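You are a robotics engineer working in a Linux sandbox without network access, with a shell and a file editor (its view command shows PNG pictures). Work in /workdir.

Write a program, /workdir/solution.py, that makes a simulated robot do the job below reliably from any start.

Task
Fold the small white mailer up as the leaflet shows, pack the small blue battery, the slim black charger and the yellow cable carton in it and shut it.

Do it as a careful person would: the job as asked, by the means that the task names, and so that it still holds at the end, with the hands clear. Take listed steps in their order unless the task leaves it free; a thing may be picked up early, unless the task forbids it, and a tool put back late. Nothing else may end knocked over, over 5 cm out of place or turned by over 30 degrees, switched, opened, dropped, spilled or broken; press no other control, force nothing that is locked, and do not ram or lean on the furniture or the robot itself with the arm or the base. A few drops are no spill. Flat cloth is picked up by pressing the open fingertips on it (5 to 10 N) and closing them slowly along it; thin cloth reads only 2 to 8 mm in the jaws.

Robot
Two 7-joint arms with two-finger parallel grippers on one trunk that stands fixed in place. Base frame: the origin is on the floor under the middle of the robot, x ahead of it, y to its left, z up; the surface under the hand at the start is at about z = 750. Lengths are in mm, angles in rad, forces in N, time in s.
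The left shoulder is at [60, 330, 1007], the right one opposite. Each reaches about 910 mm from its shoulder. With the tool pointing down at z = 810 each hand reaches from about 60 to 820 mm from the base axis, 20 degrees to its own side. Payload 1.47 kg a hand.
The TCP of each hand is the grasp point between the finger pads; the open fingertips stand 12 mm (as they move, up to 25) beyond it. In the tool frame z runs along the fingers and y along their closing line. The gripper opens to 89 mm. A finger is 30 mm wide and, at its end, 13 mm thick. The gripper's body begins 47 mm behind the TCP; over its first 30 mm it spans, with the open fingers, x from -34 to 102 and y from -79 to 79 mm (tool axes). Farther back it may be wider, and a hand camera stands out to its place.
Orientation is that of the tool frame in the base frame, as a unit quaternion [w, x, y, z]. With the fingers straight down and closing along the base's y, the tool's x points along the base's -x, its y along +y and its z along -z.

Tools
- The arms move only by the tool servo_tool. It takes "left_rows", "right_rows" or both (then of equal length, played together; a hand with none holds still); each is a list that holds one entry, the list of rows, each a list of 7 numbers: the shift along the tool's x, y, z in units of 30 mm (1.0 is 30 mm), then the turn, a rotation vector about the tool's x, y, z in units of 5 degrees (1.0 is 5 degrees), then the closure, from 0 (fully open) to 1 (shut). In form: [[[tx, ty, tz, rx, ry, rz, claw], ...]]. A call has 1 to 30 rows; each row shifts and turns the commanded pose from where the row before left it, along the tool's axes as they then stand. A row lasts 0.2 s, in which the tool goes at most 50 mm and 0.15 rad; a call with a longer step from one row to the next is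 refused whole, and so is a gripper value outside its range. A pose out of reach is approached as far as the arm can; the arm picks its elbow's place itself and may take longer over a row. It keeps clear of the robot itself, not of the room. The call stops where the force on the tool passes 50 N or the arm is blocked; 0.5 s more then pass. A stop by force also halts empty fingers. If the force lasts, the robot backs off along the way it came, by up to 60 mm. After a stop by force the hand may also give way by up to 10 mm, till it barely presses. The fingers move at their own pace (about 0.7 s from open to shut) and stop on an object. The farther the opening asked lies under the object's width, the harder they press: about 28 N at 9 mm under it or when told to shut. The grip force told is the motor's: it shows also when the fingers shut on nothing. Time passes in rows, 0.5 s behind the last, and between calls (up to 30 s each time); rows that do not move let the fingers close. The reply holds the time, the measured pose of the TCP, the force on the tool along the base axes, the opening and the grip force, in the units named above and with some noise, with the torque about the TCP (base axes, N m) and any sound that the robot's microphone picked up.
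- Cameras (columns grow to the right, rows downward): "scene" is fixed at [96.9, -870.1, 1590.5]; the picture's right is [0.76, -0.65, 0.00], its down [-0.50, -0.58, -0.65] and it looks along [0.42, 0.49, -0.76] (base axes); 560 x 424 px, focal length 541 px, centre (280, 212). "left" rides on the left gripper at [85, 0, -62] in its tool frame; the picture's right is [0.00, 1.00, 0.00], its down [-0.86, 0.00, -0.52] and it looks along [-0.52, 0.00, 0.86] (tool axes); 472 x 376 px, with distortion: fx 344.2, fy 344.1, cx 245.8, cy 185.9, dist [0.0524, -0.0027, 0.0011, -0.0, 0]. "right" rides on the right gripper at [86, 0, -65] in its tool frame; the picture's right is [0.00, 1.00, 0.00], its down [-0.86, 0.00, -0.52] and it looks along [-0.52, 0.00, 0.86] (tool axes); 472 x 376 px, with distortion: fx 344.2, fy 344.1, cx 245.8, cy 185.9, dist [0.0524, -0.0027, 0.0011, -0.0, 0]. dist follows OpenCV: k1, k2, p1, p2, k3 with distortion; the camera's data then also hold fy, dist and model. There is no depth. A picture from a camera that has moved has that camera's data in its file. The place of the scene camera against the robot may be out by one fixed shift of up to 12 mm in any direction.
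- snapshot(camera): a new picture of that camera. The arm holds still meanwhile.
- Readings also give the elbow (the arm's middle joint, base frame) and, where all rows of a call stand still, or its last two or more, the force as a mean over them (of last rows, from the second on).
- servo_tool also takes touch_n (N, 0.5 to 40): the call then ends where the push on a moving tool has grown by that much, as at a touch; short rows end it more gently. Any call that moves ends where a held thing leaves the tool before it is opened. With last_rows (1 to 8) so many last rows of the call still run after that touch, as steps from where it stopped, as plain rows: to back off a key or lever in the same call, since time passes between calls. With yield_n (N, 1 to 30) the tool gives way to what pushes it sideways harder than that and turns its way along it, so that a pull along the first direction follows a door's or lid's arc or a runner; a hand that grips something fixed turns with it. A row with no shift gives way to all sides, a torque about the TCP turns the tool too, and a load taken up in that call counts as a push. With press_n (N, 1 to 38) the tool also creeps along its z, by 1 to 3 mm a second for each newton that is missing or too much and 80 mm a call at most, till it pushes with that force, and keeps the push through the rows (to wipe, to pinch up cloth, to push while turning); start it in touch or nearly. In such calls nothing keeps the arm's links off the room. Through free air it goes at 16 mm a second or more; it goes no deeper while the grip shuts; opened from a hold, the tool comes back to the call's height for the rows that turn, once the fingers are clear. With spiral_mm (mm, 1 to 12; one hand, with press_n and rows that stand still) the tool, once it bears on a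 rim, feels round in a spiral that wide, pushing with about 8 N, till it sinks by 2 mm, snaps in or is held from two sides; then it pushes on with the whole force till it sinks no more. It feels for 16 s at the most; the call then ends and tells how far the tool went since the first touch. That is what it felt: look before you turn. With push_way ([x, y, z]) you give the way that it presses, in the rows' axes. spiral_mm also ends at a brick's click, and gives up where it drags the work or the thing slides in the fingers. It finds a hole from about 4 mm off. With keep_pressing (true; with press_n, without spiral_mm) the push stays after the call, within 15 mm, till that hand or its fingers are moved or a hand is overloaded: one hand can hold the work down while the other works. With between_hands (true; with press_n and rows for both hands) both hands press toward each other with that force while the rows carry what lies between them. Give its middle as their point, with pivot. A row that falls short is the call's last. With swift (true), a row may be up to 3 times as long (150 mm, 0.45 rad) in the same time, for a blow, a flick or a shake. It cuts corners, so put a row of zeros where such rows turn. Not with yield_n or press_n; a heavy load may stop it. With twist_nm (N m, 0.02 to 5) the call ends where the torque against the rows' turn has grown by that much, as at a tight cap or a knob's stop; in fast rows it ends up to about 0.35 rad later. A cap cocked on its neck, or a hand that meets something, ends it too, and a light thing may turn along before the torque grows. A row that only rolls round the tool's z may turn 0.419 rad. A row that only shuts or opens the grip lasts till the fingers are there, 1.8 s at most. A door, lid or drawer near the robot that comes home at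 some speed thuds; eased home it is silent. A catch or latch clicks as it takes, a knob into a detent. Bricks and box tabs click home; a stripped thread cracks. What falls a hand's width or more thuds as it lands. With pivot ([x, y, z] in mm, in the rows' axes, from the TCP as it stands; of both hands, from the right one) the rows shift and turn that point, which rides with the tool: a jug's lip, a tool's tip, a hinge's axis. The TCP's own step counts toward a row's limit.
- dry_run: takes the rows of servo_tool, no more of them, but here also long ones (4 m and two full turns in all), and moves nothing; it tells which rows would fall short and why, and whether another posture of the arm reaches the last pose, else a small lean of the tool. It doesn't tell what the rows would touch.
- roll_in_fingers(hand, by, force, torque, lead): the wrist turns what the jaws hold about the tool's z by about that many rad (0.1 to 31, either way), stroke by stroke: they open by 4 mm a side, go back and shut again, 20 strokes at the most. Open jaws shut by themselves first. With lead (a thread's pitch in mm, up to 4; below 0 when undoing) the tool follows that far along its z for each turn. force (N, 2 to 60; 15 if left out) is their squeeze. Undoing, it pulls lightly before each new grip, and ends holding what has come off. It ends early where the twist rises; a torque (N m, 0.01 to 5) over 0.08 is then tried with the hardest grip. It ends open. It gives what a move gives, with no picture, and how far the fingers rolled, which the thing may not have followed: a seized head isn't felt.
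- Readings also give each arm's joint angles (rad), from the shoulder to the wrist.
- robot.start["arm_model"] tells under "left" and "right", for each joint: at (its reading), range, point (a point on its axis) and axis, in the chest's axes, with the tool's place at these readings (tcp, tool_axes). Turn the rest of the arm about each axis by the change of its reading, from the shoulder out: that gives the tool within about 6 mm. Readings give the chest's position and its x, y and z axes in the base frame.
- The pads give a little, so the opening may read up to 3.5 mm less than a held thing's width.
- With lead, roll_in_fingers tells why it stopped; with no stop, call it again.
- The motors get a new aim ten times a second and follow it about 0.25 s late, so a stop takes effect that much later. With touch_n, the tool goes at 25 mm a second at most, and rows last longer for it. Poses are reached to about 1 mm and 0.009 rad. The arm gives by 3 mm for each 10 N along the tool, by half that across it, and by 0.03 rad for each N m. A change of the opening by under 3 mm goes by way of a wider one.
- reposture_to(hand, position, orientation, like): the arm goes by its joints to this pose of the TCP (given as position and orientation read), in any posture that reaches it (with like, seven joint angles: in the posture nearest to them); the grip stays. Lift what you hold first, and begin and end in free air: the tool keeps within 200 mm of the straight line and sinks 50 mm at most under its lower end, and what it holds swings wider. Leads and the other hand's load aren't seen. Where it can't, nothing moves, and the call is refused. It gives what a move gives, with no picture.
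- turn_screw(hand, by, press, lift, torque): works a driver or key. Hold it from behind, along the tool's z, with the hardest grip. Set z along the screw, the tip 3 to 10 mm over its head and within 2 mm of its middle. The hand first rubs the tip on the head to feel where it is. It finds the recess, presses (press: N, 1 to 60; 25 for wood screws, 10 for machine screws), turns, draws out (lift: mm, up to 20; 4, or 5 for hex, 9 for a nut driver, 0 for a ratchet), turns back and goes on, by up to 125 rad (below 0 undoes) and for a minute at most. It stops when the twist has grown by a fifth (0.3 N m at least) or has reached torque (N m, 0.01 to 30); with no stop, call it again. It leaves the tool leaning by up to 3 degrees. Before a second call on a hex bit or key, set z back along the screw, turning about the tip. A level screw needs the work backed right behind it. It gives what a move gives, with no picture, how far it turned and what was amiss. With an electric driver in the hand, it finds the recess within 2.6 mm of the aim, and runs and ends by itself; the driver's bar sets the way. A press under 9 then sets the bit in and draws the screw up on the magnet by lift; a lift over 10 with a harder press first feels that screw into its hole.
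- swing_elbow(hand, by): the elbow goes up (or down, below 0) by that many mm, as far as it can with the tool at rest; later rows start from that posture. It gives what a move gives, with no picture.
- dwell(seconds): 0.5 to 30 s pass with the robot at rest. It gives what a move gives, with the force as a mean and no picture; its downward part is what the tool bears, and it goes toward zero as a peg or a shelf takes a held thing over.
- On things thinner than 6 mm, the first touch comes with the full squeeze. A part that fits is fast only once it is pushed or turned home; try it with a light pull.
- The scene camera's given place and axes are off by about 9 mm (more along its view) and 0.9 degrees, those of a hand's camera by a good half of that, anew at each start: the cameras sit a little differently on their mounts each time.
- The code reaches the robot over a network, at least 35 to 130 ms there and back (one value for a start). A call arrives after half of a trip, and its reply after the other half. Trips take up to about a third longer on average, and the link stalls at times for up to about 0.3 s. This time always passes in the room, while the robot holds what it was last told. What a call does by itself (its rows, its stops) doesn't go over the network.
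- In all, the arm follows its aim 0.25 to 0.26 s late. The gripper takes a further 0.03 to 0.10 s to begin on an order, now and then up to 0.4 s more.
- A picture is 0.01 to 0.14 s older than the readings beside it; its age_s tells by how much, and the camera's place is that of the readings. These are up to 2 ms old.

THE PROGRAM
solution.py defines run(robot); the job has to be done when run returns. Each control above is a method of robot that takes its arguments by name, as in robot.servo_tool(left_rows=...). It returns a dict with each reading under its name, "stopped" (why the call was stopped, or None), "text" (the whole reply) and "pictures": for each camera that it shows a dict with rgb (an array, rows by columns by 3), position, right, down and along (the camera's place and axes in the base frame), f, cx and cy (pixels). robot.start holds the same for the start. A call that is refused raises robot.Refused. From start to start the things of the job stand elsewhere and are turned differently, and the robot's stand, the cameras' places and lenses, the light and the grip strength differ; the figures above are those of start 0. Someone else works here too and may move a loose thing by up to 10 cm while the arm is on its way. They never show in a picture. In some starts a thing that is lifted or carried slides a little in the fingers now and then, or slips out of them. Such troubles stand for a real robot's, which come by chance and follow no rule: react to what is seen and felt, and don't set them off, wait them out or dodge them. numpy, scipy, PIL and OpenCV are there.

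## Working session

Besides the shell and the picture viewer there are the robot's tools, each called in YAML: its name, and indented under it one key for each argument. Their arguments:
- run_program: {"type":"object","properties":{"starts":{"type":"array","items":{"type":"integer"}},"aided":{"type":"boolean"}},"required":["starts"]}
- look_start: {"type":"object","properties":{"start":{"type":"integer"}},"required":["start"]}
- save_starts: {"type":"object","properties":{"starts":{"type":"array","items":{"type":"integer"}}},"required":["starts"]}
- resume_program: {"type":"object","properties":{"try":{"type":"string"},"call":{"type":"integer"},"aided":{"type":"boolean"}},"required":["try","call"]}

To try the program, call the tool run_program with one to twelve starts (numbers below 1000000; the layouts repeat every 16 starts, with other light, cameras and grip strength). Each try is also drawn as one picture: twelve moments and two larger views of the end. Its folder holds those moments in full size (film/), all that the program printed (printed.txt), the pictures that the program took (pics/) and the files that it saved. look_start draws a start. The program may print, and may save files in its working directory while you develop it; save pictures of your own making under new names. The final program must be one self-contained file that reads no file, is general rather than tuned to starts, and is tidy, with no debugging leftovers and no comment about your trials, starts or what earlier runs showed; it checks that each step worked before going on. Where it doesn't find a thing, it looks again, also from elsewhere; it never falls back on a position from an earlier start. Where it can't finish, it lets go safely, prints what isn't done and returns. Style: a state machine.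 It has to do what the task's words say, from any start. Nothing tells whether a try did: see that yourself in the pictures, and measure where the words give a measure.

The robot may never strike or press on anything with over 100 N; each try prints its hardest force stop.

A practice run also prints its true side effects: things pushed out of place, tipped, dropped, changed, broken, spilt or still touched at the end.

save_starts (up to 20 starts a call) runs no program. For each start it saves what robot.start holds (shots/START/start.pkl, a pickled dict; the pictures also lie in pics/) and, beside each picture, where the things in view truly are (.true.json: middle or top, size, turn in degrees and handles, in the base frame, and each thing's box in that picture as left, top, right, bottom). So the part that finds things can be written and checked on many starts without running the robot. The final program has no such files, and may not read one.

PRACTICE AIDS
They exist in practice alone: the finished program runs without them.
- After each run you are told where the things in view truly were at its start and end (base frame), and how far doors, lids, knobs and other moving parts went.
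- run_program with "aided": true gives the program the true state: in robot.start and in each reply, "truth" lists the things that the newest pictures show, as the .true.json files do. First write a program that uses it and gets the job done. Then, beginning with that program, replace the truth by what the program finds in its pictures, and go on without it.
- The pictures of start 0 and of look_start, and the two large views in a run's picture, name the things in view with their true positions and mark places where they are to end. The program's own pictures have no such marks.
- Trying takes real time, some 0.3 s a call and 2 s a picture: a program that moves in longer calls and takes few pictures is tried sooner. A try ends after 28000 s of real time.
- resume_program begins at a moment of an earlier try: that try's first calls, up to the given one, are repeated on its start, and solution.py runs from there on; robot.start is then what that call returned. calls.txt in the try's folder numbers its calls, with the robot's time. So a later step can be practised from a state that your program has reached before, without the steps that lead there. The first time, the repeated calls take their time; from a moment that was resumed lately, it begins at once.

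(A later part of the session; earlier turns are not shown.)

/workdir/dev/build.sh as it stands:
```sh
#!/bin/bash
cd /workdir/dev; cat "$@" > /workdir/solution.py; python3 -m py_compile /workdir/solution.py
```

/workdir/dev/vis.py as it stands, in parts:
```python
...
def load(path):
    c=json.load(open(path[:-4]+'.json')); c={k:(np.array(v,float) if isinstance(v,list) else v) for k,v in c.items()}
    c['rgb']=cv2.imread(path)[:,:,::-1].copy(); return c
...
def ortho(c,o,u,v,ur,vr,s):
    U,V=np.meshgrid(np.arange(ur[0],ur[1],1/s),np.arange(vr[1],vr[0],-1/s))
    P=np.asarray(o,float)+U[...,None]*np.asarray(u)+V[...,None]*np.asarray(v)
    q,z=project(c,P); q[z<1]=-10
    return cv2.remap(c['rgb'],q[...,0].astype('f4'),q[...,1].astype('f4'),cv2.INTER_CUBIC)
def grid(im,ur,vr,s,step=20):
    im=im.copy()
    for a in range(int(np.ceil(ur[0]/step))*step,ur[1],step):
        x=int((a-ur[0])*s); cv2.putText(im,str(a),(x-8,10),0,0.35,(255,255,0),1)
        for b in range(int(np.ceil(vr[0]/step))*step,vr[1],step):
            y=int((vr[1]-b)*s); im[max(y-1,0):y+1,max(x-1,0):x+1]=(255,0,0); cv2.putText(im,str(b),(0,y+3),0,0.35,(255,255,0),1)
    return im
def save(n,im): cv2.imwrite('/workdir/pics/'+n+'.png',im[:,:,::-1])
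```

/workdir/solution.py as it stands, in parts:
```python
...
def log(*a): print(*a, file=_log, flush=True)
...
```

```bash
cd /workdir/runs; ls -l --time-style=full-iso | cut -c30-; ls -l --time-style=full-iso 010_start8 010_start8/pics| cut -c30-; python3 - <<'E'
import pickle,numpy as np
for s in range(16):
    d=pickle.load(open(f'/workdir/shots/{s}/start.pkl','rb'))
    print(s,d['left_position'],d['left_orientation'],d['left_joint angles'],'|',d['right_position'],d['right_orientation'],d['right_joint angles'],d['chest position'])
E
```

```text
 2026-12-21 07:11:51.839915370 +0000 002_start0
 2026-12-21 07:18:04.103928200 +0000 003_start8
 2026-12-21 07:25:34.703943729 +0000 004_start8
 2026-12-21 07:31:45.875956521 +0000 005_start8
 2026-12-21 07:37:38.783968684 +0000 006_start8
 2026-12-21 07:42:32.663978813 +0000 007_start8
 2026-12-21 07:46:28.687986947 +0000 008_start8
 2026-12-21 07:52:59.212000406 +0000 009_start8
 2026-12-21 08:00:16.932015492 +0000 010_start8


730 1970-01-01 00:00:00.000000000 +0000 calls.txt
096 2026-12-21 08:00:16.916015491 +0000 film
869 1970-01-01 00:00:00.000000000 +0000 film.png
193 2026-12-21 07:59:35.968014080 +0000 log.txt
096 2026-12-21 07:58:18.690372020 +0000 pics
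  0 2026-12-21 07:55:46.823556066 +0000 printed.txt
684 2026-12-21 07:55:45.516855181 +0000 solution.py



69 1970-01-01 00:00:00.000000000 +0000 000_left.json
87 1970-01-01 00:00:00.000000000 +0000 000_left.png
72 1970-01-01 00:00:00.000000000 +0000 000_right.json
87 1970-01-01 00:00:00.000000000 +0000 000_right.png
96 1970-01-01 00:00:00.000000000 +0000 000_scene.json
81 1970-01-01 00:00:00.000000000 +0000 000_scene.png
96 1970-01-01 00:00:00.000000000 +0000 020_scene.json
04 1970-01-01 00:00:00.000000000 +0000 020_scene.png
96 1970-01-01 00:00:00.000000000 +0000 043_scene.json
08 1970-01-01 00:00:00.000000000 +0000 043_scene.png
0 [451.7, 99.9, 992.6] [0.0, 0.0, 1.0, 0.0] [0.475, -0.066, 0.056, 2.04, 0.003, 1.166, -2.615] | [413.2, -208.3, 1090.5] [0.0, 0.0, 1.0, 0.0] [1.391, -0.559, -0.78, 2.021, -0.382, 1.541, -2.436] [0.0, 0.1, 1006.9]
1 [381.2, 89.8, 1065.4] [0.0, 0.0, 1.0, 0.0] [0.869, -0.271, -0.195, 2.033, -0.054, 1.375, -2.452] | [400.8, -231.2, 1054.1] [0.0, 0.0, 1.0, 0.0] [1.335, -0.663, -0.775, 2.176, -0.449, 1.484, -2.421] [0.0, -0.1, 1007.0]
2 [484.7, 224.6, 1000.8] [0.001, 0.0, 1.0, 0.0] [1.641, -0.457, -1.206, 2.063, -0.447, 1.281, -2.534] | [433.0, -163.8, 1029.5] [0.0, 0.0, 1.0, 0.0] [1.445, -0.398, -0.874, 2.098, -0.312, 1.319, -2.45] [0.2, 0.1, 1006.9]
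3 [386.2, 64.3, 1066.1] [0.001, 0.0, 1.0, -0.001] [0.651, -0.201, 0.03, 1.97, 0.007, 1.37, -2.464] | [415.2, -204.3, 1079.1] [0.0, 0.0, 1.0, 0.0] [1.396, -0.553, -0.794, 2.047, -0.386, 1.508, -2.431] [0.1, -0.1, 1007.2]
4 [417.0, 333.6, 1016.0] [0.0, 0.0, 1.0, 0.0] [-1.094, -0.684, 0.84, 2.271, 0.499, 1.395, 2.665] | [452.1, -96.9, 992.7] [0.0, 0.0, 1.0, 0.0] [0.457, -0.061, 0.077, 2.035, 0.005, 1.168, -2.611] [0.1, -0.0, 1007.1]
5 [491.9, 207.4, 982.7] [0.0, 0.0, 1.0, 0.0] [1.735, -0.391, -1.307, 2.065, -0.403, 1.211, -2.545] | [426.4, -179.8, 1031.6] [0.0, 0.0, 1.0, 0.0] [1.428, -0.466, -0.86, 2.128, -0.358, 1.346, -2.435] [-0.0, -0.1, 1007.1]
6 [454.8, 217.6, 991.2] [0.0, 0.0, 1.0, 0.0] [1.407, -0.422, -0.991, 2.18, -0.374, 1.225, -2.552] | [439.6, -144.7, 1053.5] [0.0, 0.0, 1.0, 0.0] [1.454, -0.319, -0.864, 1.991, -0.246, 1.368, -2.475] [0.1, -0.0, 1007.0]
7 [475.3, 261.0, 983.6] [0.0, 0.0, 1.0, 0.0] [1.241, -0.325, -0.977, 2.168, -0.291, 1.175, -2.737] | [451.8, -98.6, 1014.6] [0.0, 0.0, 1.0, 0.0] [0.463, -0.075, 0.068, 1.986, 0.005, 1.229, -2.613] [0.1, -0.1, 1007.1]
8 [442.2, 136.5, 1049.6] [0.0, 0.0, 1.0, 0.0] [0.84, -0.185, -0.339, 1.99, -0.063, 1.326, -2.62] | [424.9, -183.8, 1076.4] [0.001, 0.0, 1.0, 0.0] [1.442, -0.483, -0.829, 2.011, -0.353, 1.475, -2.435] [-0.2, -0.0, 1007.0]
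9 [381.9, 261.5, 1092.9] [0.0, 0.0, 1.0, 0.0] [1.45, -0.852, -0.759, 2.107, -0.548, 1.705, -2.332] | [483.0, -625.9, 1012.4] [0.0, 0.0, 1.0, 0.0] [-0.337, 0.136, -0.293, 1.752, 0.042, 1.258, 2.501] [-0.2, 0.1, 1006.9]
10 [420.7, 192.4, 1080.1] [0.0, 0.0, 1.0, 0.0] [0.667, -0.325, -0.251, 2.035, -0.08, 1.422, -2.702] | [416.4, -201.9, 1082.0] [0.0, 0.0, 1.0, 0.0] [1.403, -0.543, -0.796, 2.033, -0.379, 1.511, -2.433] [-0.2, 0.2, 1007.2]
11 [455.0, 84.7, 1024.9] [0.0, 0.0, 1.0, 0.0] [0.501, -0.045, 0.052, 1.925, 0.002, 1.262, -2.588] | [375.7, -270.4, 1076.7] [0.0, 0.0, 1.0, 0.0] [1.267, -0.801, -0.702, 2.187, -0.482, 1.614, -2.429] [0.0, 0.1, 1006.9]
12 [413.5, 208.1, 1056.7] [0.0, 0.0, 1.0, 0.0] [0.66, -0.374, -0.271, 2.14, -0.099, 1.365, -2.716] | [424.2, -184.7, 1005.7] [0.0, 0.0, 1.0, 0.0] [1.422, -0.482, -0.883, 2.204, -0.384, 1.279, -2.426] [0.0, 0.1, 1007.0]
13 [493.2, 118.2, 1002.3] [0.0, 0.0, 1.0, 0.0] [0.323, 0.021, 0.133, 1.915, -0.003, 1.206, -2.684] | [477.2, -338.1, 1050.8] [0.0, 0.0, 1.0, 0.0] [-1.114, -0.386, 0.922, 2.012, 0.311, 1.379, 2.852] [-0.0, -0.0, 1007.2]
14 [386.2, 64.2, 1058.9] [0.001, 0.0, 1.0, -0.001] [0.649, -0.201, 0.03, 1.99, 0.007, 1.349, -2.464] | [384.7, -257.4, 1092.8] [0.001, 0.001, 1.0, 0.0] [1.306, -0.744, -0.71, 2.114, -0.459, 1.628, -2.428] [0.0, -0.0, 1007.1]
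15 [442.6, 134.7, 1054.1] [0.0, 0.0, 1.0, 0.0] [0.937, -0.187, -0.422, 1.972, -0.079, 1.34, -2.604] | [502.7, -266.3, 1018.9] [0.0, 0.0, 1.0, 0.0] [1.319, -0.236, -1.077, 2.0, -0.216, 1.262, -2.82] [-0.2, -0.1, 1006.9]
```

```bash
cd /workdir/dev; python3 - <<'E'
from vis import *
import json
ims=[]
for s in range(16):
    acc=None
    ur,vr=(-600,600),(200,950); sc=0.36
    for cam in ['scene','left','right']:
        c=load(f'../shots/{s}/pics/000_{cam}.png')
        if cam!='scene':
            c['rgb'][240:,:130]=0; c['rgb'][240:,360:]=0
        im=ortho(c,(0,0,750),(0,-1,0),(1,0,0),ur,vr,sc)
        if acc is None: acc=im
        else:
            m=cv2.erode((im.sum(2)>0).astype('u1'),np.ones((3,3)))>0; acc[m]=im[m]
    acc=np.clip(acc*1.3,0,255).astype('u1')
    for y in (330,-330):
        cv2.circle(acc,(int((-y-ur[0])*sc),int((vr[1]-60)*sc)),int(712*sc),(255,0,0),1)
    for x in range(200,950,100):
        cv2.putText(acc,str(x),(0,int((vr[1]-x)*sc)+3),0,0.3,(255,255,0),1)
        for y in range(-500,600,100): cv2.circle(acc,(int((y-ur[0])*sc),int((vr[1]-x)*sc)),1,(0,255,255) if y==0 else (255,0,0),-1)
    cv2.putText(acc,str(s),(200,20),0,0.7,(0,255,0),2)
    ims.append(acc)
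save('a',np.vstack([np.hstack(ims[4*k:4*k+4]) for k in range(4)]))
E
```

```text
(no output)
```

View /workdir/pics/a.png

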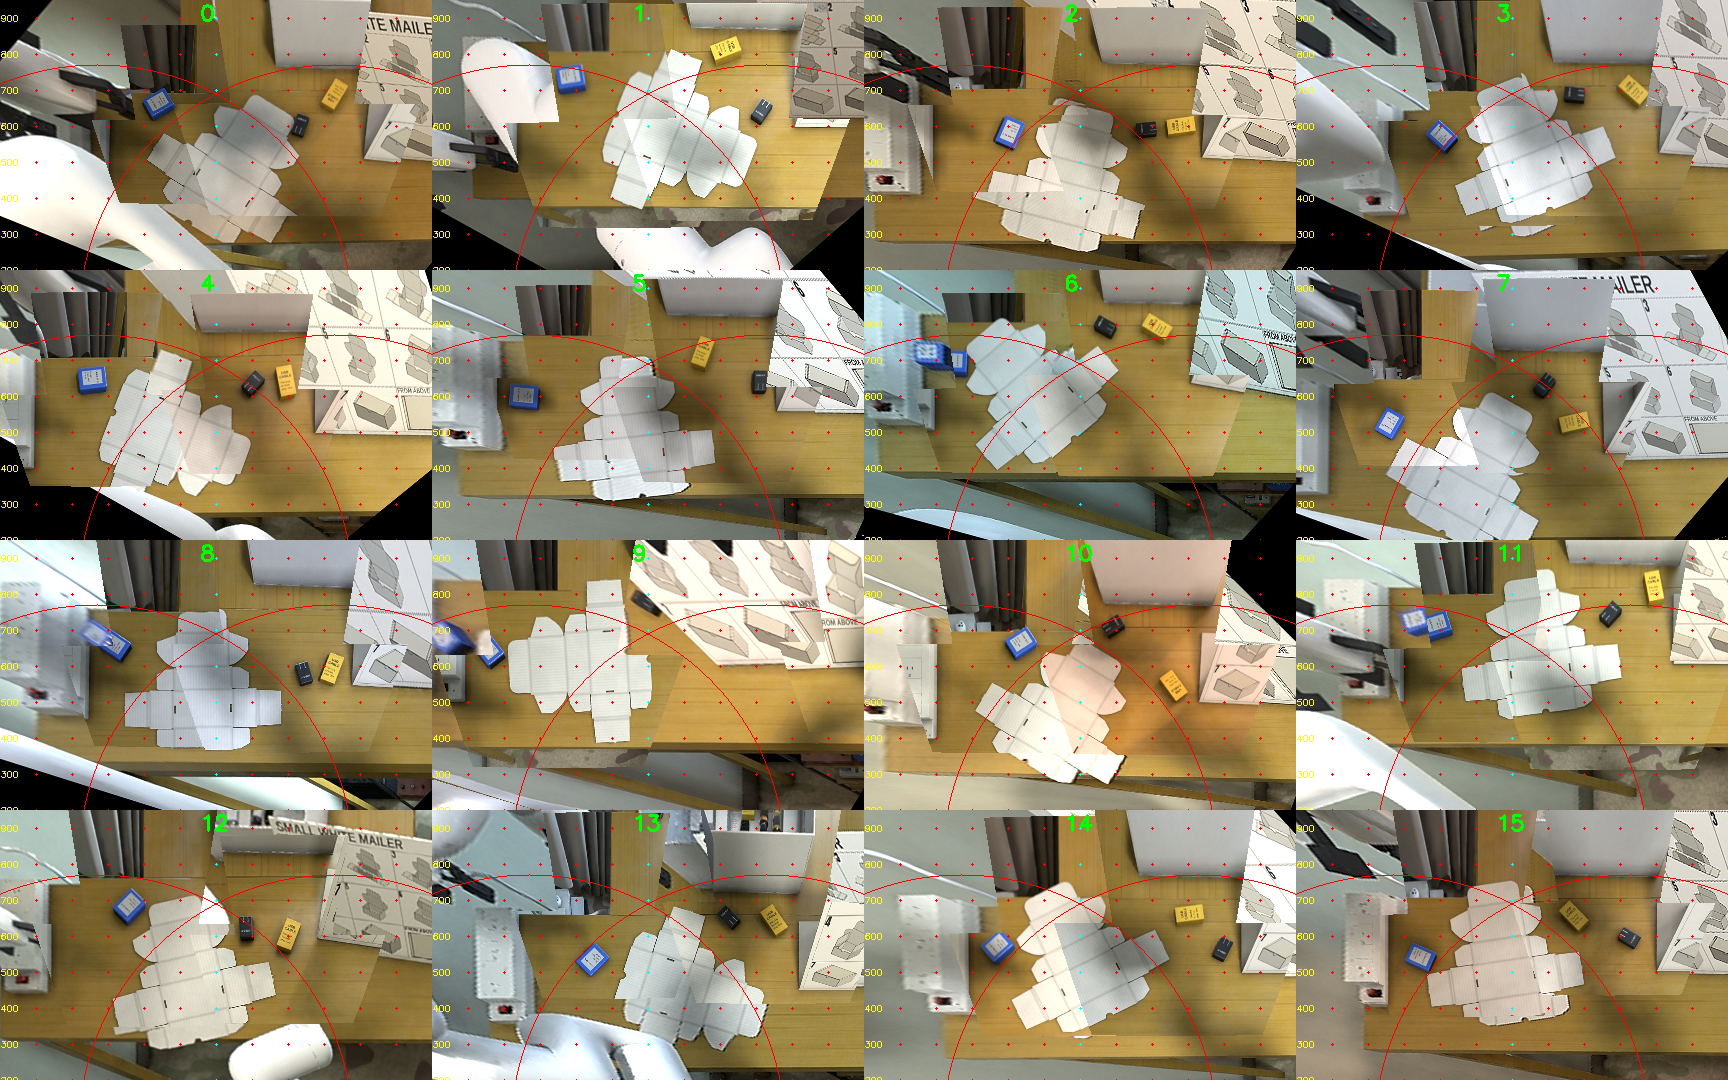

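```bash
cd /workdir/dev; python3 - <<'E'
from vis import *
P='../runs/003_start8/pics/'
ims=[]
for f,o in (('009_left',(430.2,-150.2,950.7)),('011_left',(430.6,-150.9,950.8)),('013_left',(431.1,-149.4,949.7)),('004_left',(431.7,-151.4,948.9))):
    c=load(P+f+'.png'); ur,vr=(-100,100),(-35,130)
    im=ortho(c,o,(-1,0,0),(0,0,1),ur,vr,2.3); im=(255*(im/255.)**0.5).astype('u1')
    ims.append(grid(im,ur,vr,2.3,20))
save('a',np.hstack(ims))
E
```

```text
(no output)
```

View /workdir/pics/a.png

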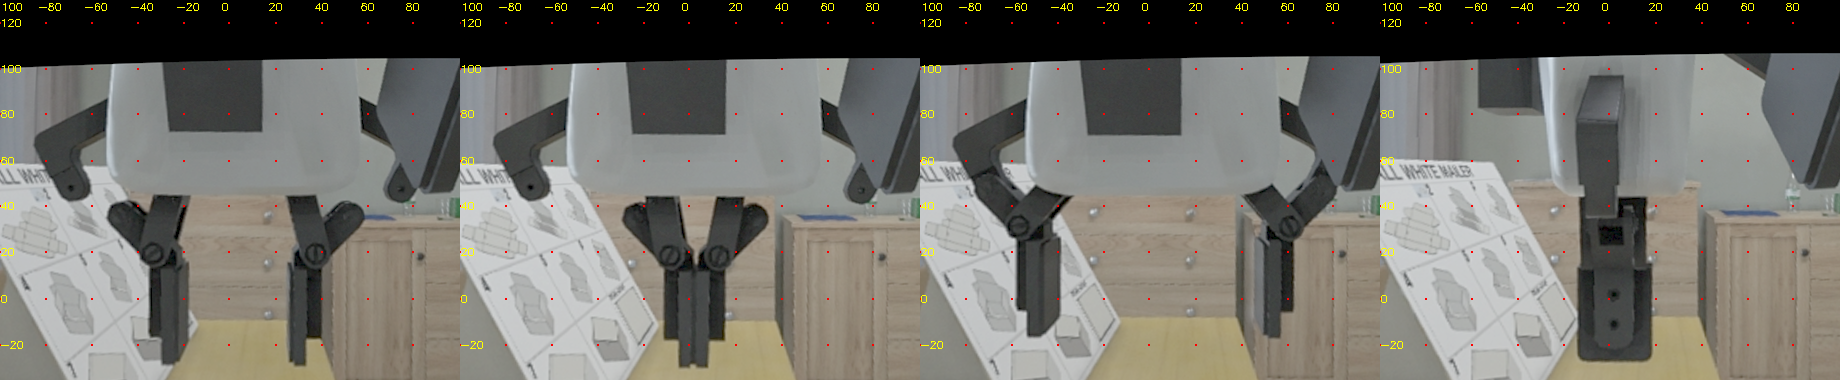

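```bash
cd /workdir/dev; cat > geo.py <<'E'
import numpy as np, cv2, pickle, math
from scipy.spatial.transform import Rotation as Rot
X,Y,Z=np.eye(3)
def V(*a): return np.array(a,float)
def unit(v): v=np.asarray(v,float); return v/np.linalg.norm(v)
def rot(axis,deg): return Rot.from_rotvec(unit(axis)*math.radians(deg)).as_matrix()
def sind(a): return math.sin(math.radians(a))
def cosd(a): return math.cos(math.radians(a))
def tipz(claw): return float(np.interp(claw,[0,.125,.25,.375,.5,.625,.75,.875,1],[12.1,16.4,19.6,22.0,23.8,24.9,25.4,25.2,24.4]))
def hold(cam,lean_to=0,lean=0):
    """camera azimuth cam (deg from +u, ccw), hand leaning by lean towards azimuth lean_to"""
    x=V(cosd(cam),sind(cam),0); R=np.column_stack([x,np.cross(-Z,x),-Z])
    return rot(V(-sind(lean_to),cosd(lean_to),0),lean)@R
def at(point,R,claw=1.,off=(0,0,0)): return (V(*point)-R@(V(*off)+V(0,0,tipz(claw))),R,claw)
H=1.4
def panels():
    P={}
    P['base']=(None,None,None,[(-88.2,-51.6),(88.2,-51.6),(88.2,51.6),(-88.2,51.6)])
    P['fw']=('base',(0,-51.6),-X,[(-84.7,-51.6),(84.7,-51.6),(84.7,-114.4),(10.5,-114.4),(7,-106.5),(0,-104),(-7,-106.5),(-10.5,-114.4),(-84.7,-114.4)])
    P['bw']=('base',(0,51.6),X,[(-84.7,51.6),(84.7,51.6),(84.7,114.4),(-84.7,114.4)])
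    P['l']=('bw',(0,114.4),X,[(-77.3,114.4),(77.3,114.4),(77.3,214),(-77.3,214)])
    P['tf']=('l',(0,214),X,[(-72,214),(72,214),(72,250),(69,260),(62,266.5),(52,269),(-52,269),(-62,266.5),(-69,260),(-72,250)])
    for s,n in((1,'r'),(-1,'l')):
        m=lambda pts:[(s*a,b) for a,b in pts]
        P[n+'ow']=('base',(s*88.2,0),-s*Y,m([(88.2,-52),(151.3,-52),(151.3,52),(88.2,52)]))
        P[n+'wt']=(n+'ow',(s*151.3,0),-s*Y,m([(151.3,-48.5),(158.1,-48.5),(158.1,48.5),(151.3,48.5)]))
        P[n+'iw']=(n+'wt',(s*158.1,0),-s*Y,m([(158.1,-48.2),(217.7,-45.3),(217.7,-9),(221,-9),(221,9),(217.7,9),(217.7,45.3),(158.1,48.2)]))
        ear=[(84.7,54.3),(130,54.3),(132.5,57),(132.5,95.5),(107.5,110.3),(84.7,111.3)]
        P[n+'fe']=('fw',(s*84.7,0),-s*Y,m([(a,-b) for a,b in ear]))
        P[n+'be']=('bw',(s*84.7,0),-s*Y,m(ear))
        P[n+'lw']=('l',(s*77.3,0),-s*Y,m([(77.3,116.5),(88,118),(100,124),(112,134),(122,146),(130.5,159),(130.5,186.5),(77.3,205)]))
    return P
PAN=panels()
def frames(ang):
    T={}
    for n,(par,piv,ax,_) in PAN.items():
        if par is None: T[n]=(np.eye(3),np.zeros(3)); continue
        R0,t0=T[par]; R=rot(ax,ang.get(n,0)); c=V(*piv,H)
        T[n]=(R0@R,R0@(c-R@c)+t0)
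    return T
def _samples(poly,d=4):
    p=np.array(poly,float); out=[]
    for a,b in zip(p,np.roll(p,-1,0)):
        n=max(1,int(np.linalg.norm(b-a)/2.5)); out+= [a+(b-a)*k/n for k in range(n)]
    for x in np.arange(p[:,0].min(),p[:,0].max(),d):
        for y in np.arange(p[:,1].min(),p[:,1].max(),d):
            if cv2.pointPolygonTest(p.astype('f4'),(x,y),False)>0: out.append((x,y))
    o=np.array(out); return np.c_[o,np.full(len(o),H)]
SAM={n:_samples(v[3]) for n,v in PAN.items()}
def boxes(claw):
    w=44.45*(1-claw); t=tipz(claw); B=[]
    def add(n,lo,hi,R=np.eye(3),o=np.zeros(3)):
        lo,hi=np.minimum(lo,hi),np.maximum(lo,hi); B.append((n,o+R@(lo+hi)/2,R,(hi-lo)/2))
    for s in(1,-1):
        add('pad%+d'%s,V(-15,s*w,t-42),V(15,s*(w+8.3),t))
        add('back%+d'%s,V(-8,s*w,t-44),V(8,s*(w+13),t-8))
        add('link',V(-9,s*(w+2),t-72),V(9,s*(w+19),t-40))
        add('heel',V(-7,-8,-30),V(7,8,6),rot(X,s*38),V(0,s*(w+11),t-44))
        add('knuckle',V(-8,s*52,-92),V(8,s*80,-45))
    add('body',V(-34,-52,-150),V(34,52,-47))
    add('xbox',V(-56,-20,-135),V(-34,20,-80))
    C=np.column_stack([[0.856,0,0.517],[0,1,0],[-0.517,0,0.856]])
    add('cam',V(-16,-16,-30),V(16,16,2),C,V(85,0,-63))
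    add('arm',V(-6,-8,-45),V(6,8,45),rot(Y,48),V(65,0,-112))
    add('wrist',V(-45,-45,-290),V(45,45,-150))
    return B
def sdf(P,pose):
    p,R,claw=pose[:3]; L=(P-p)@R; out={}
    for n,c,S,h in boxes(claw):
        q=np.abs((L-c)@S)-h; d=np.linalg.norm(np.maximum(q,0),axis=1)+np.minimum(q.max(1),0)
        out[n]=min(out.get(n,1e9),d.min())
    return out
_g=np.array([(a,b,c) for a in np.linspace(-1,1,7) for b in np.linspace(-1,1,7) for c in np.linspace(-1,1,7) if max(abs(a),abs(b),abs(c))>.99])
def points(pose):
    p,R,claw=pose[:3]; return {n+str(i):(c+(_g*h)@S.T)@R.T+p for i,(n,c,S,h) in enumerate(boxes(claw))}
def handhand(a,b): return min(min(sdf(np.vstack(list(points(a).values())),b).values()),min(sdf(np.vstack(list(points(b).values())),a).values()))
def near(pose,ang,lim=12):
    T=frames(ang); out=[]
    for n,(R,t) in T.items():
        for k,d in sdf(SAM[n]@R.T+t,pose).items():
            if d-H<lim: out.append((round(d-H,1),n,k))
    for k,P in points(pose).items():
        if P[:,2].min()<lim: out.append((round(P[:,2].min(),1),'table',k))
    return sorted(out)
def show(out): return ' '.join(f'{n}/{k}:{d:.0f}' for d,n,k in out)
# ---- arm
AM=pickle.load(open('/workdir/shots/0/start.pkl','rb'))['arm_model']
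def fk(h,q):
    m=AM[h]; R=np.eye(3); t=np.zeros(3); ax=[];pt=[]
    for i in range(7):
        a,c=V(*m['axis'][i]),V(*m['point'][i]); ax.append(R@a); pt.append(R@c+t+V(0,0,1007))
        S=Rot.from_rotvec(unit(a)*(q[i]-m['at'][i])).as_matrix(); t=t+R@(c-S@c); R=R@S
    return R@V(*m['tcp'])+t+V(0,0,1007),R@np.array(m['tool_axes']).T,np.array(ax),np.array(pt)
def ik(h,p,R,q0,it=80,free7=True):
    q=np.array(q0,float); rg=np.array(AM[h]['range'])
    for _ in range(it):
        a,S,ax,pt=fk(h,q); e=np.r_[(p-a)/300,Rot.from_matrix(R@S.T).as_rotvec()]
        J=np.r_[np.cross(ax,a-pt).T/300,ax.T]; Ji=J.T@np.linalg.inv(J@J.T+1e-3*np.eye(6))
        g=np.zeros(7); g[2]=-0.2*q[2]
        d=Ji@e+(np.eye(7)-np.linalg.pinv(J)@J)@g; q+=d*min(1,0.3/max(abs(d).max(),1e-9))
        q[:6]=np.clip(q[:6],rg[:6,0],rg[:6,1])
    a,S,_,_=fk(h,q); q[6]=(q[6]+np.pi)%(2*np.pi)-np.pi
    return q,np.linalg.norm(p-a)+300*np.linalg.norm(Rot.from_matrix(R@S.T).as_rotvec())
Q0=[0.5,0,0,2.0,0,1.2,0]
def reach(h,pose,xb=450,yb=30,yaw=-90):
    F=rot(Z,yaw); return ik(h,V(xb,yb,750)+F@pose[0],F@pose[1],Q0)
def draw(ang,poses,az=-60,el=25,size=420,sc=1.1,c0=(0,0,90)):
    d=V(cosd(el)*cosd(az),cosd(el)*sind(az),sind(el)); r=unit(np.cross(Z,d)); up=np.cross(d,r)
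    im=np.full((size,size,3),(150,120,70),np.uint8); zb=np.full((size,size),-1e9); yy,xx=np.mgrid[:size,:size]
    def face(P,col):
        P=P-V(*c0); q=np.c_[size/2+sc*P@r,size/2-sc*P@up]; z=P@d
        A=np.c_[q,np.ones(len(q))]; k,_,rk,_=np.linalg.lstsq(A,z,rcond=None)
        m=np.zeros((size,size),'u1'); cv2.fillPoly(m,[np.round(q).astype('i4')],1); cv2.polylines(m,[np.round(q).astype('i4')],True,2)
        zz=np.clip(k[0]*xx+k[1]*yy+k[2],z.min(),z.max()); v=(m>0)&(zz>zb-0.3); zb[v]=zz[v]
        im[v&(m==1)]=col; im[v&(m==2)]=np.array(col)*0.5
    for n,(R,t) in frames(ang).items():
        P=np.c_[np.array(PAN[n][3]),np.full(len(PAN[n][3]),H)]@R.T+t; face(P,np.full(3,190+60*abs(R[:,2]@unit((.3,-.5,.8)))))
    for j,pose in enumerate(poses):
        p,R,claw=pose[:3]
        for n,c,S,h in boxes(claw):
            for a in range(3):
                for s in(1,-1):
                    P=np.array([np.roll([s,i,k],a) for i,k in((-1,-1),(-1,1),(1,1),(1,-1))])*h
                    face((P@S.T+c)@R.T+p,np.array([(90,120,220),(220,100,90)][j%2])*(0.6+0.13*a))
    return im
def save(n,ims,cols=4):
    ims=list(ims); ims+=[ims[0]*0]*(-len(ims)%cols)
    cv2.imwrite('/workdir/pics/'+n+'.png',np.vstack([np.hstack(ims[i:i+cols]) for i in range(0,len(ims),cols)])[:,:,::-1])
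E
python3 - <<'E'
from geo import *
for h in('left','right'):
    print(h,fk(h,AM[h]['at'])[:2])
    for cam in range(0,360,45):
        q,e=reach(h,at((0,0,5),hold(cam))); print(cam,q.round(2),round(e,1))
for x in (680,700,720,740):
    q,e=reach('left',at((-50,278,0),hold(0)),xb=x-278,yb=40); print(x,q.round(2),round(e,1))
E
```

```text
left (array([451.9,  99.9, 992.5]), array([[-1.e+00,  3.e-04,  0.e+00],
       [ 3.e-04,  1.e+00,  1.e-04],
       [ 0.e+00,  1.e-04, -1.e+00]]))
0 [ 0.66  0.37  0.    2.16 -0.    0.62 -0.92] 0.0
45 [ 0.66  0.37  0.    2.16 -0.    0.62 -0.13] 0.0
90 [ 0.66  0.37  0.    2.16 -0.    0.62  0.66] 0.0
135 [ 0.66  0.37 -0.    2.16  0.    0.62  1.44] 0.0
180 [ 0.66  0.37 -0.    2.16  0.    0.62  2.23] 0.0
225 [ 0.66  0.37 -0.    2.16  0.    0.62  3.01] 0.0
270 [ 0.66  0.37  0.    2.16 -0.    0.62 -2.49] 0.0
315 [ 0.66  0.37  0.    2.16 -0.    0.62 -1.7 ] 0.0
right (array([ 413.3, -208.2, 1090.4]), array([[-1.e+00,  4.e-04,  6.e-04],
       [ 4.e-04,  1.e+00, -2.e-04],
       [-6.e-04, -2.e-04, -1.e+00]]))
0 [ 0.75  0.47 -0.    1.99  0.    0.68  2.32] 0.0
45 [ 0.75  0.47 -0.    1.99  0.    0.68  1.53] 0.0
90 [0.75 0.47 0.   1.99 0.   0.68 0.75] 0.0
135 [ 0.75  0.47  0.    1.99  0.    0.68 -0.04] 0.0
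180 [ 0.75  0.47  0.    1.99  0.    0.68 -0.83] 0.0
225 [ 0.74  0.47  0.    1.99 -0.    0.68 -1.61] 0.0
270 [ 0.74  0.47  0.    1.99 -0.    0.68 -2.4 ] 0.0
315 [ 0.75  0.47 -0.    1.99  0.    0.68  3.1 ] 0.0
680 [ 0.37  0.9   0.    1.27 -0.    0.98 -1.2 ] 0.0
700 [ 0.36  0.98  0.    1.12 -0.    1.04 -1.21] 0.0
720 [ 0.35  1.08  0.    0.93 -0.    1.13 -1.22] 0.0
740 [ 0.34  1.26  0.    0.61 -0.    1.27 -1.23] 0.0
```

```bash
cd /workdir; ls dev runs; cat dev/lib0.py; cat dev/e3.py
```

```text
dev:
build.sh
e1.py
e2.py
e3.py
e4.py
geo.py
lib0.py
mont.py
vis.py

runs:
002_start0
003_start8
004_start8
005_start8
006_start8
007_start8
008_start8
009_start8
010_start8
import math, time, pickle, sys
import numpy as np
import cv2
from scipy.spatial.transform import Rotation as Rot, Slerp

DOWN = np.array([[-1., 0, 0], [0, 1, 0], [0, 0, -1]])
X, Y, Z = np.eye(3)
_log = open('log.txt', 'w')
def log(*a): print(*a, file=_log, flush=True)
def unit(v):
    v = np.asarray(v, float); return v / np.linalg.norm(v)
def rot(axis, deg):
    return Rot.from_rotvec(unit(axis) * math.radians(deg)).as_matrix()
def quat_to_mat(q):
    return Rot.from_quat([q[1], q[2], q[3], q[0]]).as_matrix()
def mat_to_quat(R):
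    q = Rot.from_matrix(R).as_quat(); return [float(q[3]), float(q[0]), float(q[1]), float(q[2])]
def V(*a): return np.array(a, float)
def sind(a): return math.sin(math.radians(a))
def cosd(a): return math.cos(math.radians(a))
HANDS = ('left', 'right')
def tipz(claw): return float(np.interp(claw, [0, .125, .25, .375, .5, .625, .75, .875, 1], [12.1, 16.4, 19.6, 22.0, 23.8, 24.9, 25.4, 25.2, 24.4]))

class Bot:
    """poses are given in the frame (o, F)"""
    def __init__(s, robot):
        s.r = robot; s.last = robot.start; s.claw = {h: min(1., max(0., 1 - robot.start[h+'_width']/88.9)) for h in HANDS}
        s.n = 0; s.o = V(0, 0, 0); s.F = np.eye(3); s.truth = {}
        s.cmd = {h: s.wpose(h) for h in HANDS}; s.note(robot.start)
    def note(s, r):
        for t in r.get('truth', []): s.truth[t['name']] = t
    def wpose(s, h):
        return np.array(s.last[h+'_position'], float), quat_to_mat(s.last[h+'_orientation'])
    def loc(s, p, R): return s.F.T @ (p - s.o), s.F.T @ R
    def pose(s, h): return s.loc(*s.wpose(h))
    def aim(s, h): return s.loc(*s.cmd[h])
    def force(s, h): return s.F.T @ np.array(s.last.get(h+'_mean force', s.last[h+'_ft_force']))
    def rows(s, start, way, claw0, step=40., turn=0.13):
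        p, R = start; out = []; c = claw0; poses = []
        for w in way:
            p1, R1 = s.o + s.F @ np.asarray(w[0], float), s.F @ w[1]
            c1 = c if len(w) < 3 or w[2] is None else w[2]
            rv = Rot.from_matrix(R.T @ R1).as_rotvec()
            n = max(1, math.ceil(np.linalg.norm(p1 - p) / step - 1e-6), math.ceil(np.linalg.norm(rv) / turn))
            if len(w) > 3: n = max(n, w[3])
            d = (p1 - p) / n; dR = Rot.from_rotvec(rv / n).as_matrix()
            for i in range(n):
                out.append([*(R.T @ d / 30), *(np.degrees(rv / n) / 5), c1]); R = R @ dR; p = p + d; poses.append((p, R))
            p, R, c = p1, R1, c1
        return [[float(x) for x in r] for r in out], poses
    def go(s, left=None, right=None, step=40., turn=0.13, **kw):
        plan = {h: s.rows(s.cmd[h], w, s.claw[h], step, turn) for h, w in (('left', left), ('right', right)) if w}
        n = max(len(r) for r, _ in plan.values())
        for h, (r, ps) in plan.items():
            ps += [ps[-1]] * (n - len(r)); r += [[0.]*6 + [r[-1][6]]] * (n - len(r)); s.claw[h] = r[-1][6]
        for i in range(0, n, 30):
            s.last = s.r.servo_tool(**{h + '_rows': [r[i:i+30]] for h, (r, _) in plan.items()}, **kw); s.n += 1; s.note(s.last)
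            odd = [l for l in s.last['text'].split('\n') if l.split(':')[0].replace('left_','').replace('right_','') not in ('clock','position','orientation','ft_force','torque','width','gripper_force','joint angles','elbow','chest position','chest axes','mean force','still pressing with') and 'allow a turn' not in l and 'as much as was asked' not in l]
            if odd: log('   ODD', s.n, odd)
            bad = s.last['stopped'] or any('out of reach' in l for l in odd)
            for h, (r, ps) in plan.items():
                s.cmd[h] = s.wpose(h) if bad else ps[min(i + 29, n - 1)]
                if not bad and 'press_n' not in kw and 'yield_n' not in kw and np.linalg.norm(s.last[h+'_ft_force']) < 2.5:
                    d = np.linalg.norm(ps[min(i + 29, n - 1)][0] - ps[i][0]); g = min(0.7, 0.1 + d / 150)
                    p, R = s.wpose(h); q, S = s.cmd[h]
                    s.cmd[h] = (q + g * (p - q), Rot.from_rotvec(0.5 * Rot.from_matrix(R @ S.T).as_rotvec()).as_matrix() @ S)
                if 'press_n' in kw or 'yield_n' in kw: s.cmd[h] = s.wpose(h)
            if bad: return False
        return True
    def by(s, h, d, claw=None, n=1, **kw):
        p, R = s.aim(h); return s.go(**{h: [(p + V(*d), R, claw, n)]}, **kw)
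    def press(s, h, n, keep=True, **kw):
        return s.by(h, (0,0,0), n=3, press_n=n, keep_pressing=keep, **kw)
    def way(s, h, d): return [float(x) for x in s.aim(h)[1].T @ unit(d)]
    def snap(s, cam):
        r = s.r.snapshot(camera=cam); s.n += 1; s.note(r); s.shot = r
        return r
    def say(s, tag, hs=HANDS):
        L = s.last
        log(f'[{s.n}] {tag} t={L["clock"]}', *[f'{h[0]}: p={np.round(s.pose(h)[0],1)} F={np.round(s.force(h),1)} w={L[h+"_width"]}' for h in hs], s.angles(L))
    def angles(s, r):
        o = ' '.join(f"{''.join(w[0] for w in t['name'][19:].split())}={t['now']:.0f}" for t in r.get('truth', []) if 'now' in t and 'mailer' in t['name'] and abs(t['now']) > 0.6)
        for t in r.get('truth', []):
            if t['name'] == 'small white mailer': o += f" M={np.round(s.F.T @ (V(*t['centre']) - s.o))} y{t['yaw']:.0f} t{t['tilt']}"
        return o
    def true_frame(s):
        t = s.truth['small white mailer']; s.o = V(*t['centre'][:2], 750.); s.F = rot(Z, t['yaw'])

def tool(z, xhint):
    z = unit(z); x = unit(np.asarray(xhint, float) - z * np.dot(z, xhint))
    return np.column_stack([x, np.cross(z, x), z])
def at(point, R, claw=1., off=(0, 0, 0), n=1):
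    """waypoint that puts the tool point (off from the middle of the tips) at point"""
    return (V(*point) - R @ (V(*off) + V(0, 0, tipz(claw))), R, claw, n)
def look_pose(eye, along, down_hint):
    a = unit(along); d = unit(np.asarray(down_hint, float) - a * np.dot(a, down_hint)); r = np.cross(d, a)
    C = np.column_stack([r, d, a])
    Ct = np.column_stack([[0, 1, 0], [-0.856, 0, -0.517], [-0.517, 0, 0.856]])
    R = Rot.from_matrix(C @ Ct.T).as_matrix()
    return np.asarray(eye, float) - R @ np.array([85, 0, -63.]), R
def run(robot):
    b = Bot(robot); b.true_frame(); r=['right']
    D = tool(-Z, -Y)
    P = rot(X, 4) @ tool(-Z, X)      # tool y = -v?
    log(P)
    s = np.sign(P[1,1]); off = (0, -s*44.45, 0)
    RL = tool((sind(35), 0, -cosd(35)), -Y)
    b.go(left=[at((-60, 20, 60), RL)], right=[at((35, -125, 60), P, 0, off)])
    b.go(left=[at((-60, 20, 16), RL)], right=[at((35, -120, 6), P, 0, off)])
    b.by('left', (0,0,-15), step=2, touch_n=3); b.say('l touch')
    b.press('left', 32, push_way=b.way('left', -Z)); b.say('l press')
    for N in (5, 8, 12):
        b.go(right=[at((35, -120, 20), P, 0, off), at((35, -119, 6), P, 0, off)])
        b.go(right=[at((35, -117, 1), P, 0, off)]); b.say('low', r)
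        b.by('right', (0,0,0), n=6, press_n=N, push_way=b.way('right', Y)); b.say('r edge')
        p, R = b.aim('right')
        b.go(right=[(p+V(0,62.7*(1-cosd(a)),62.7*sind(a)),R) for a in (5,12,20,28,36,40,40)], press_n=N, push_way=b.way('right', Y)); b.say('r up', r)
        if b.truth['small white mailer front wall']['now'] > 30: break
    b.snap('scene')
    b.go(right=[at((35, -140, 100), P, 0, off)]); b.say('free', r)
    b.go(right=[at((30, -140, 100), D), at((30, -140, 25), D), at((30, -110, 25), D)])
    p1 = at((30,-51.7-15,45), D)[0]
    for d in (-20, 0, 10, 20, 30, 40, 50):
        b.go(right=[(p1 + V(0, d, 0), D), (p1 + V(0, d, 0), D, None, 6)], step=10); b.say(f'push {d}', r)
        b.go(right=[(p1 + V(0, -45, 0), D), (p1 + V(0, -45, 0), D, None, 4)], step=20); b.say(f'  back', r)
    b.snap('scene')
    b.last = robot.dwell(seconds=10); b.say('10 s',r)
    b.last = robot.dwell(seconds=30); b.say('40 s',r)
```

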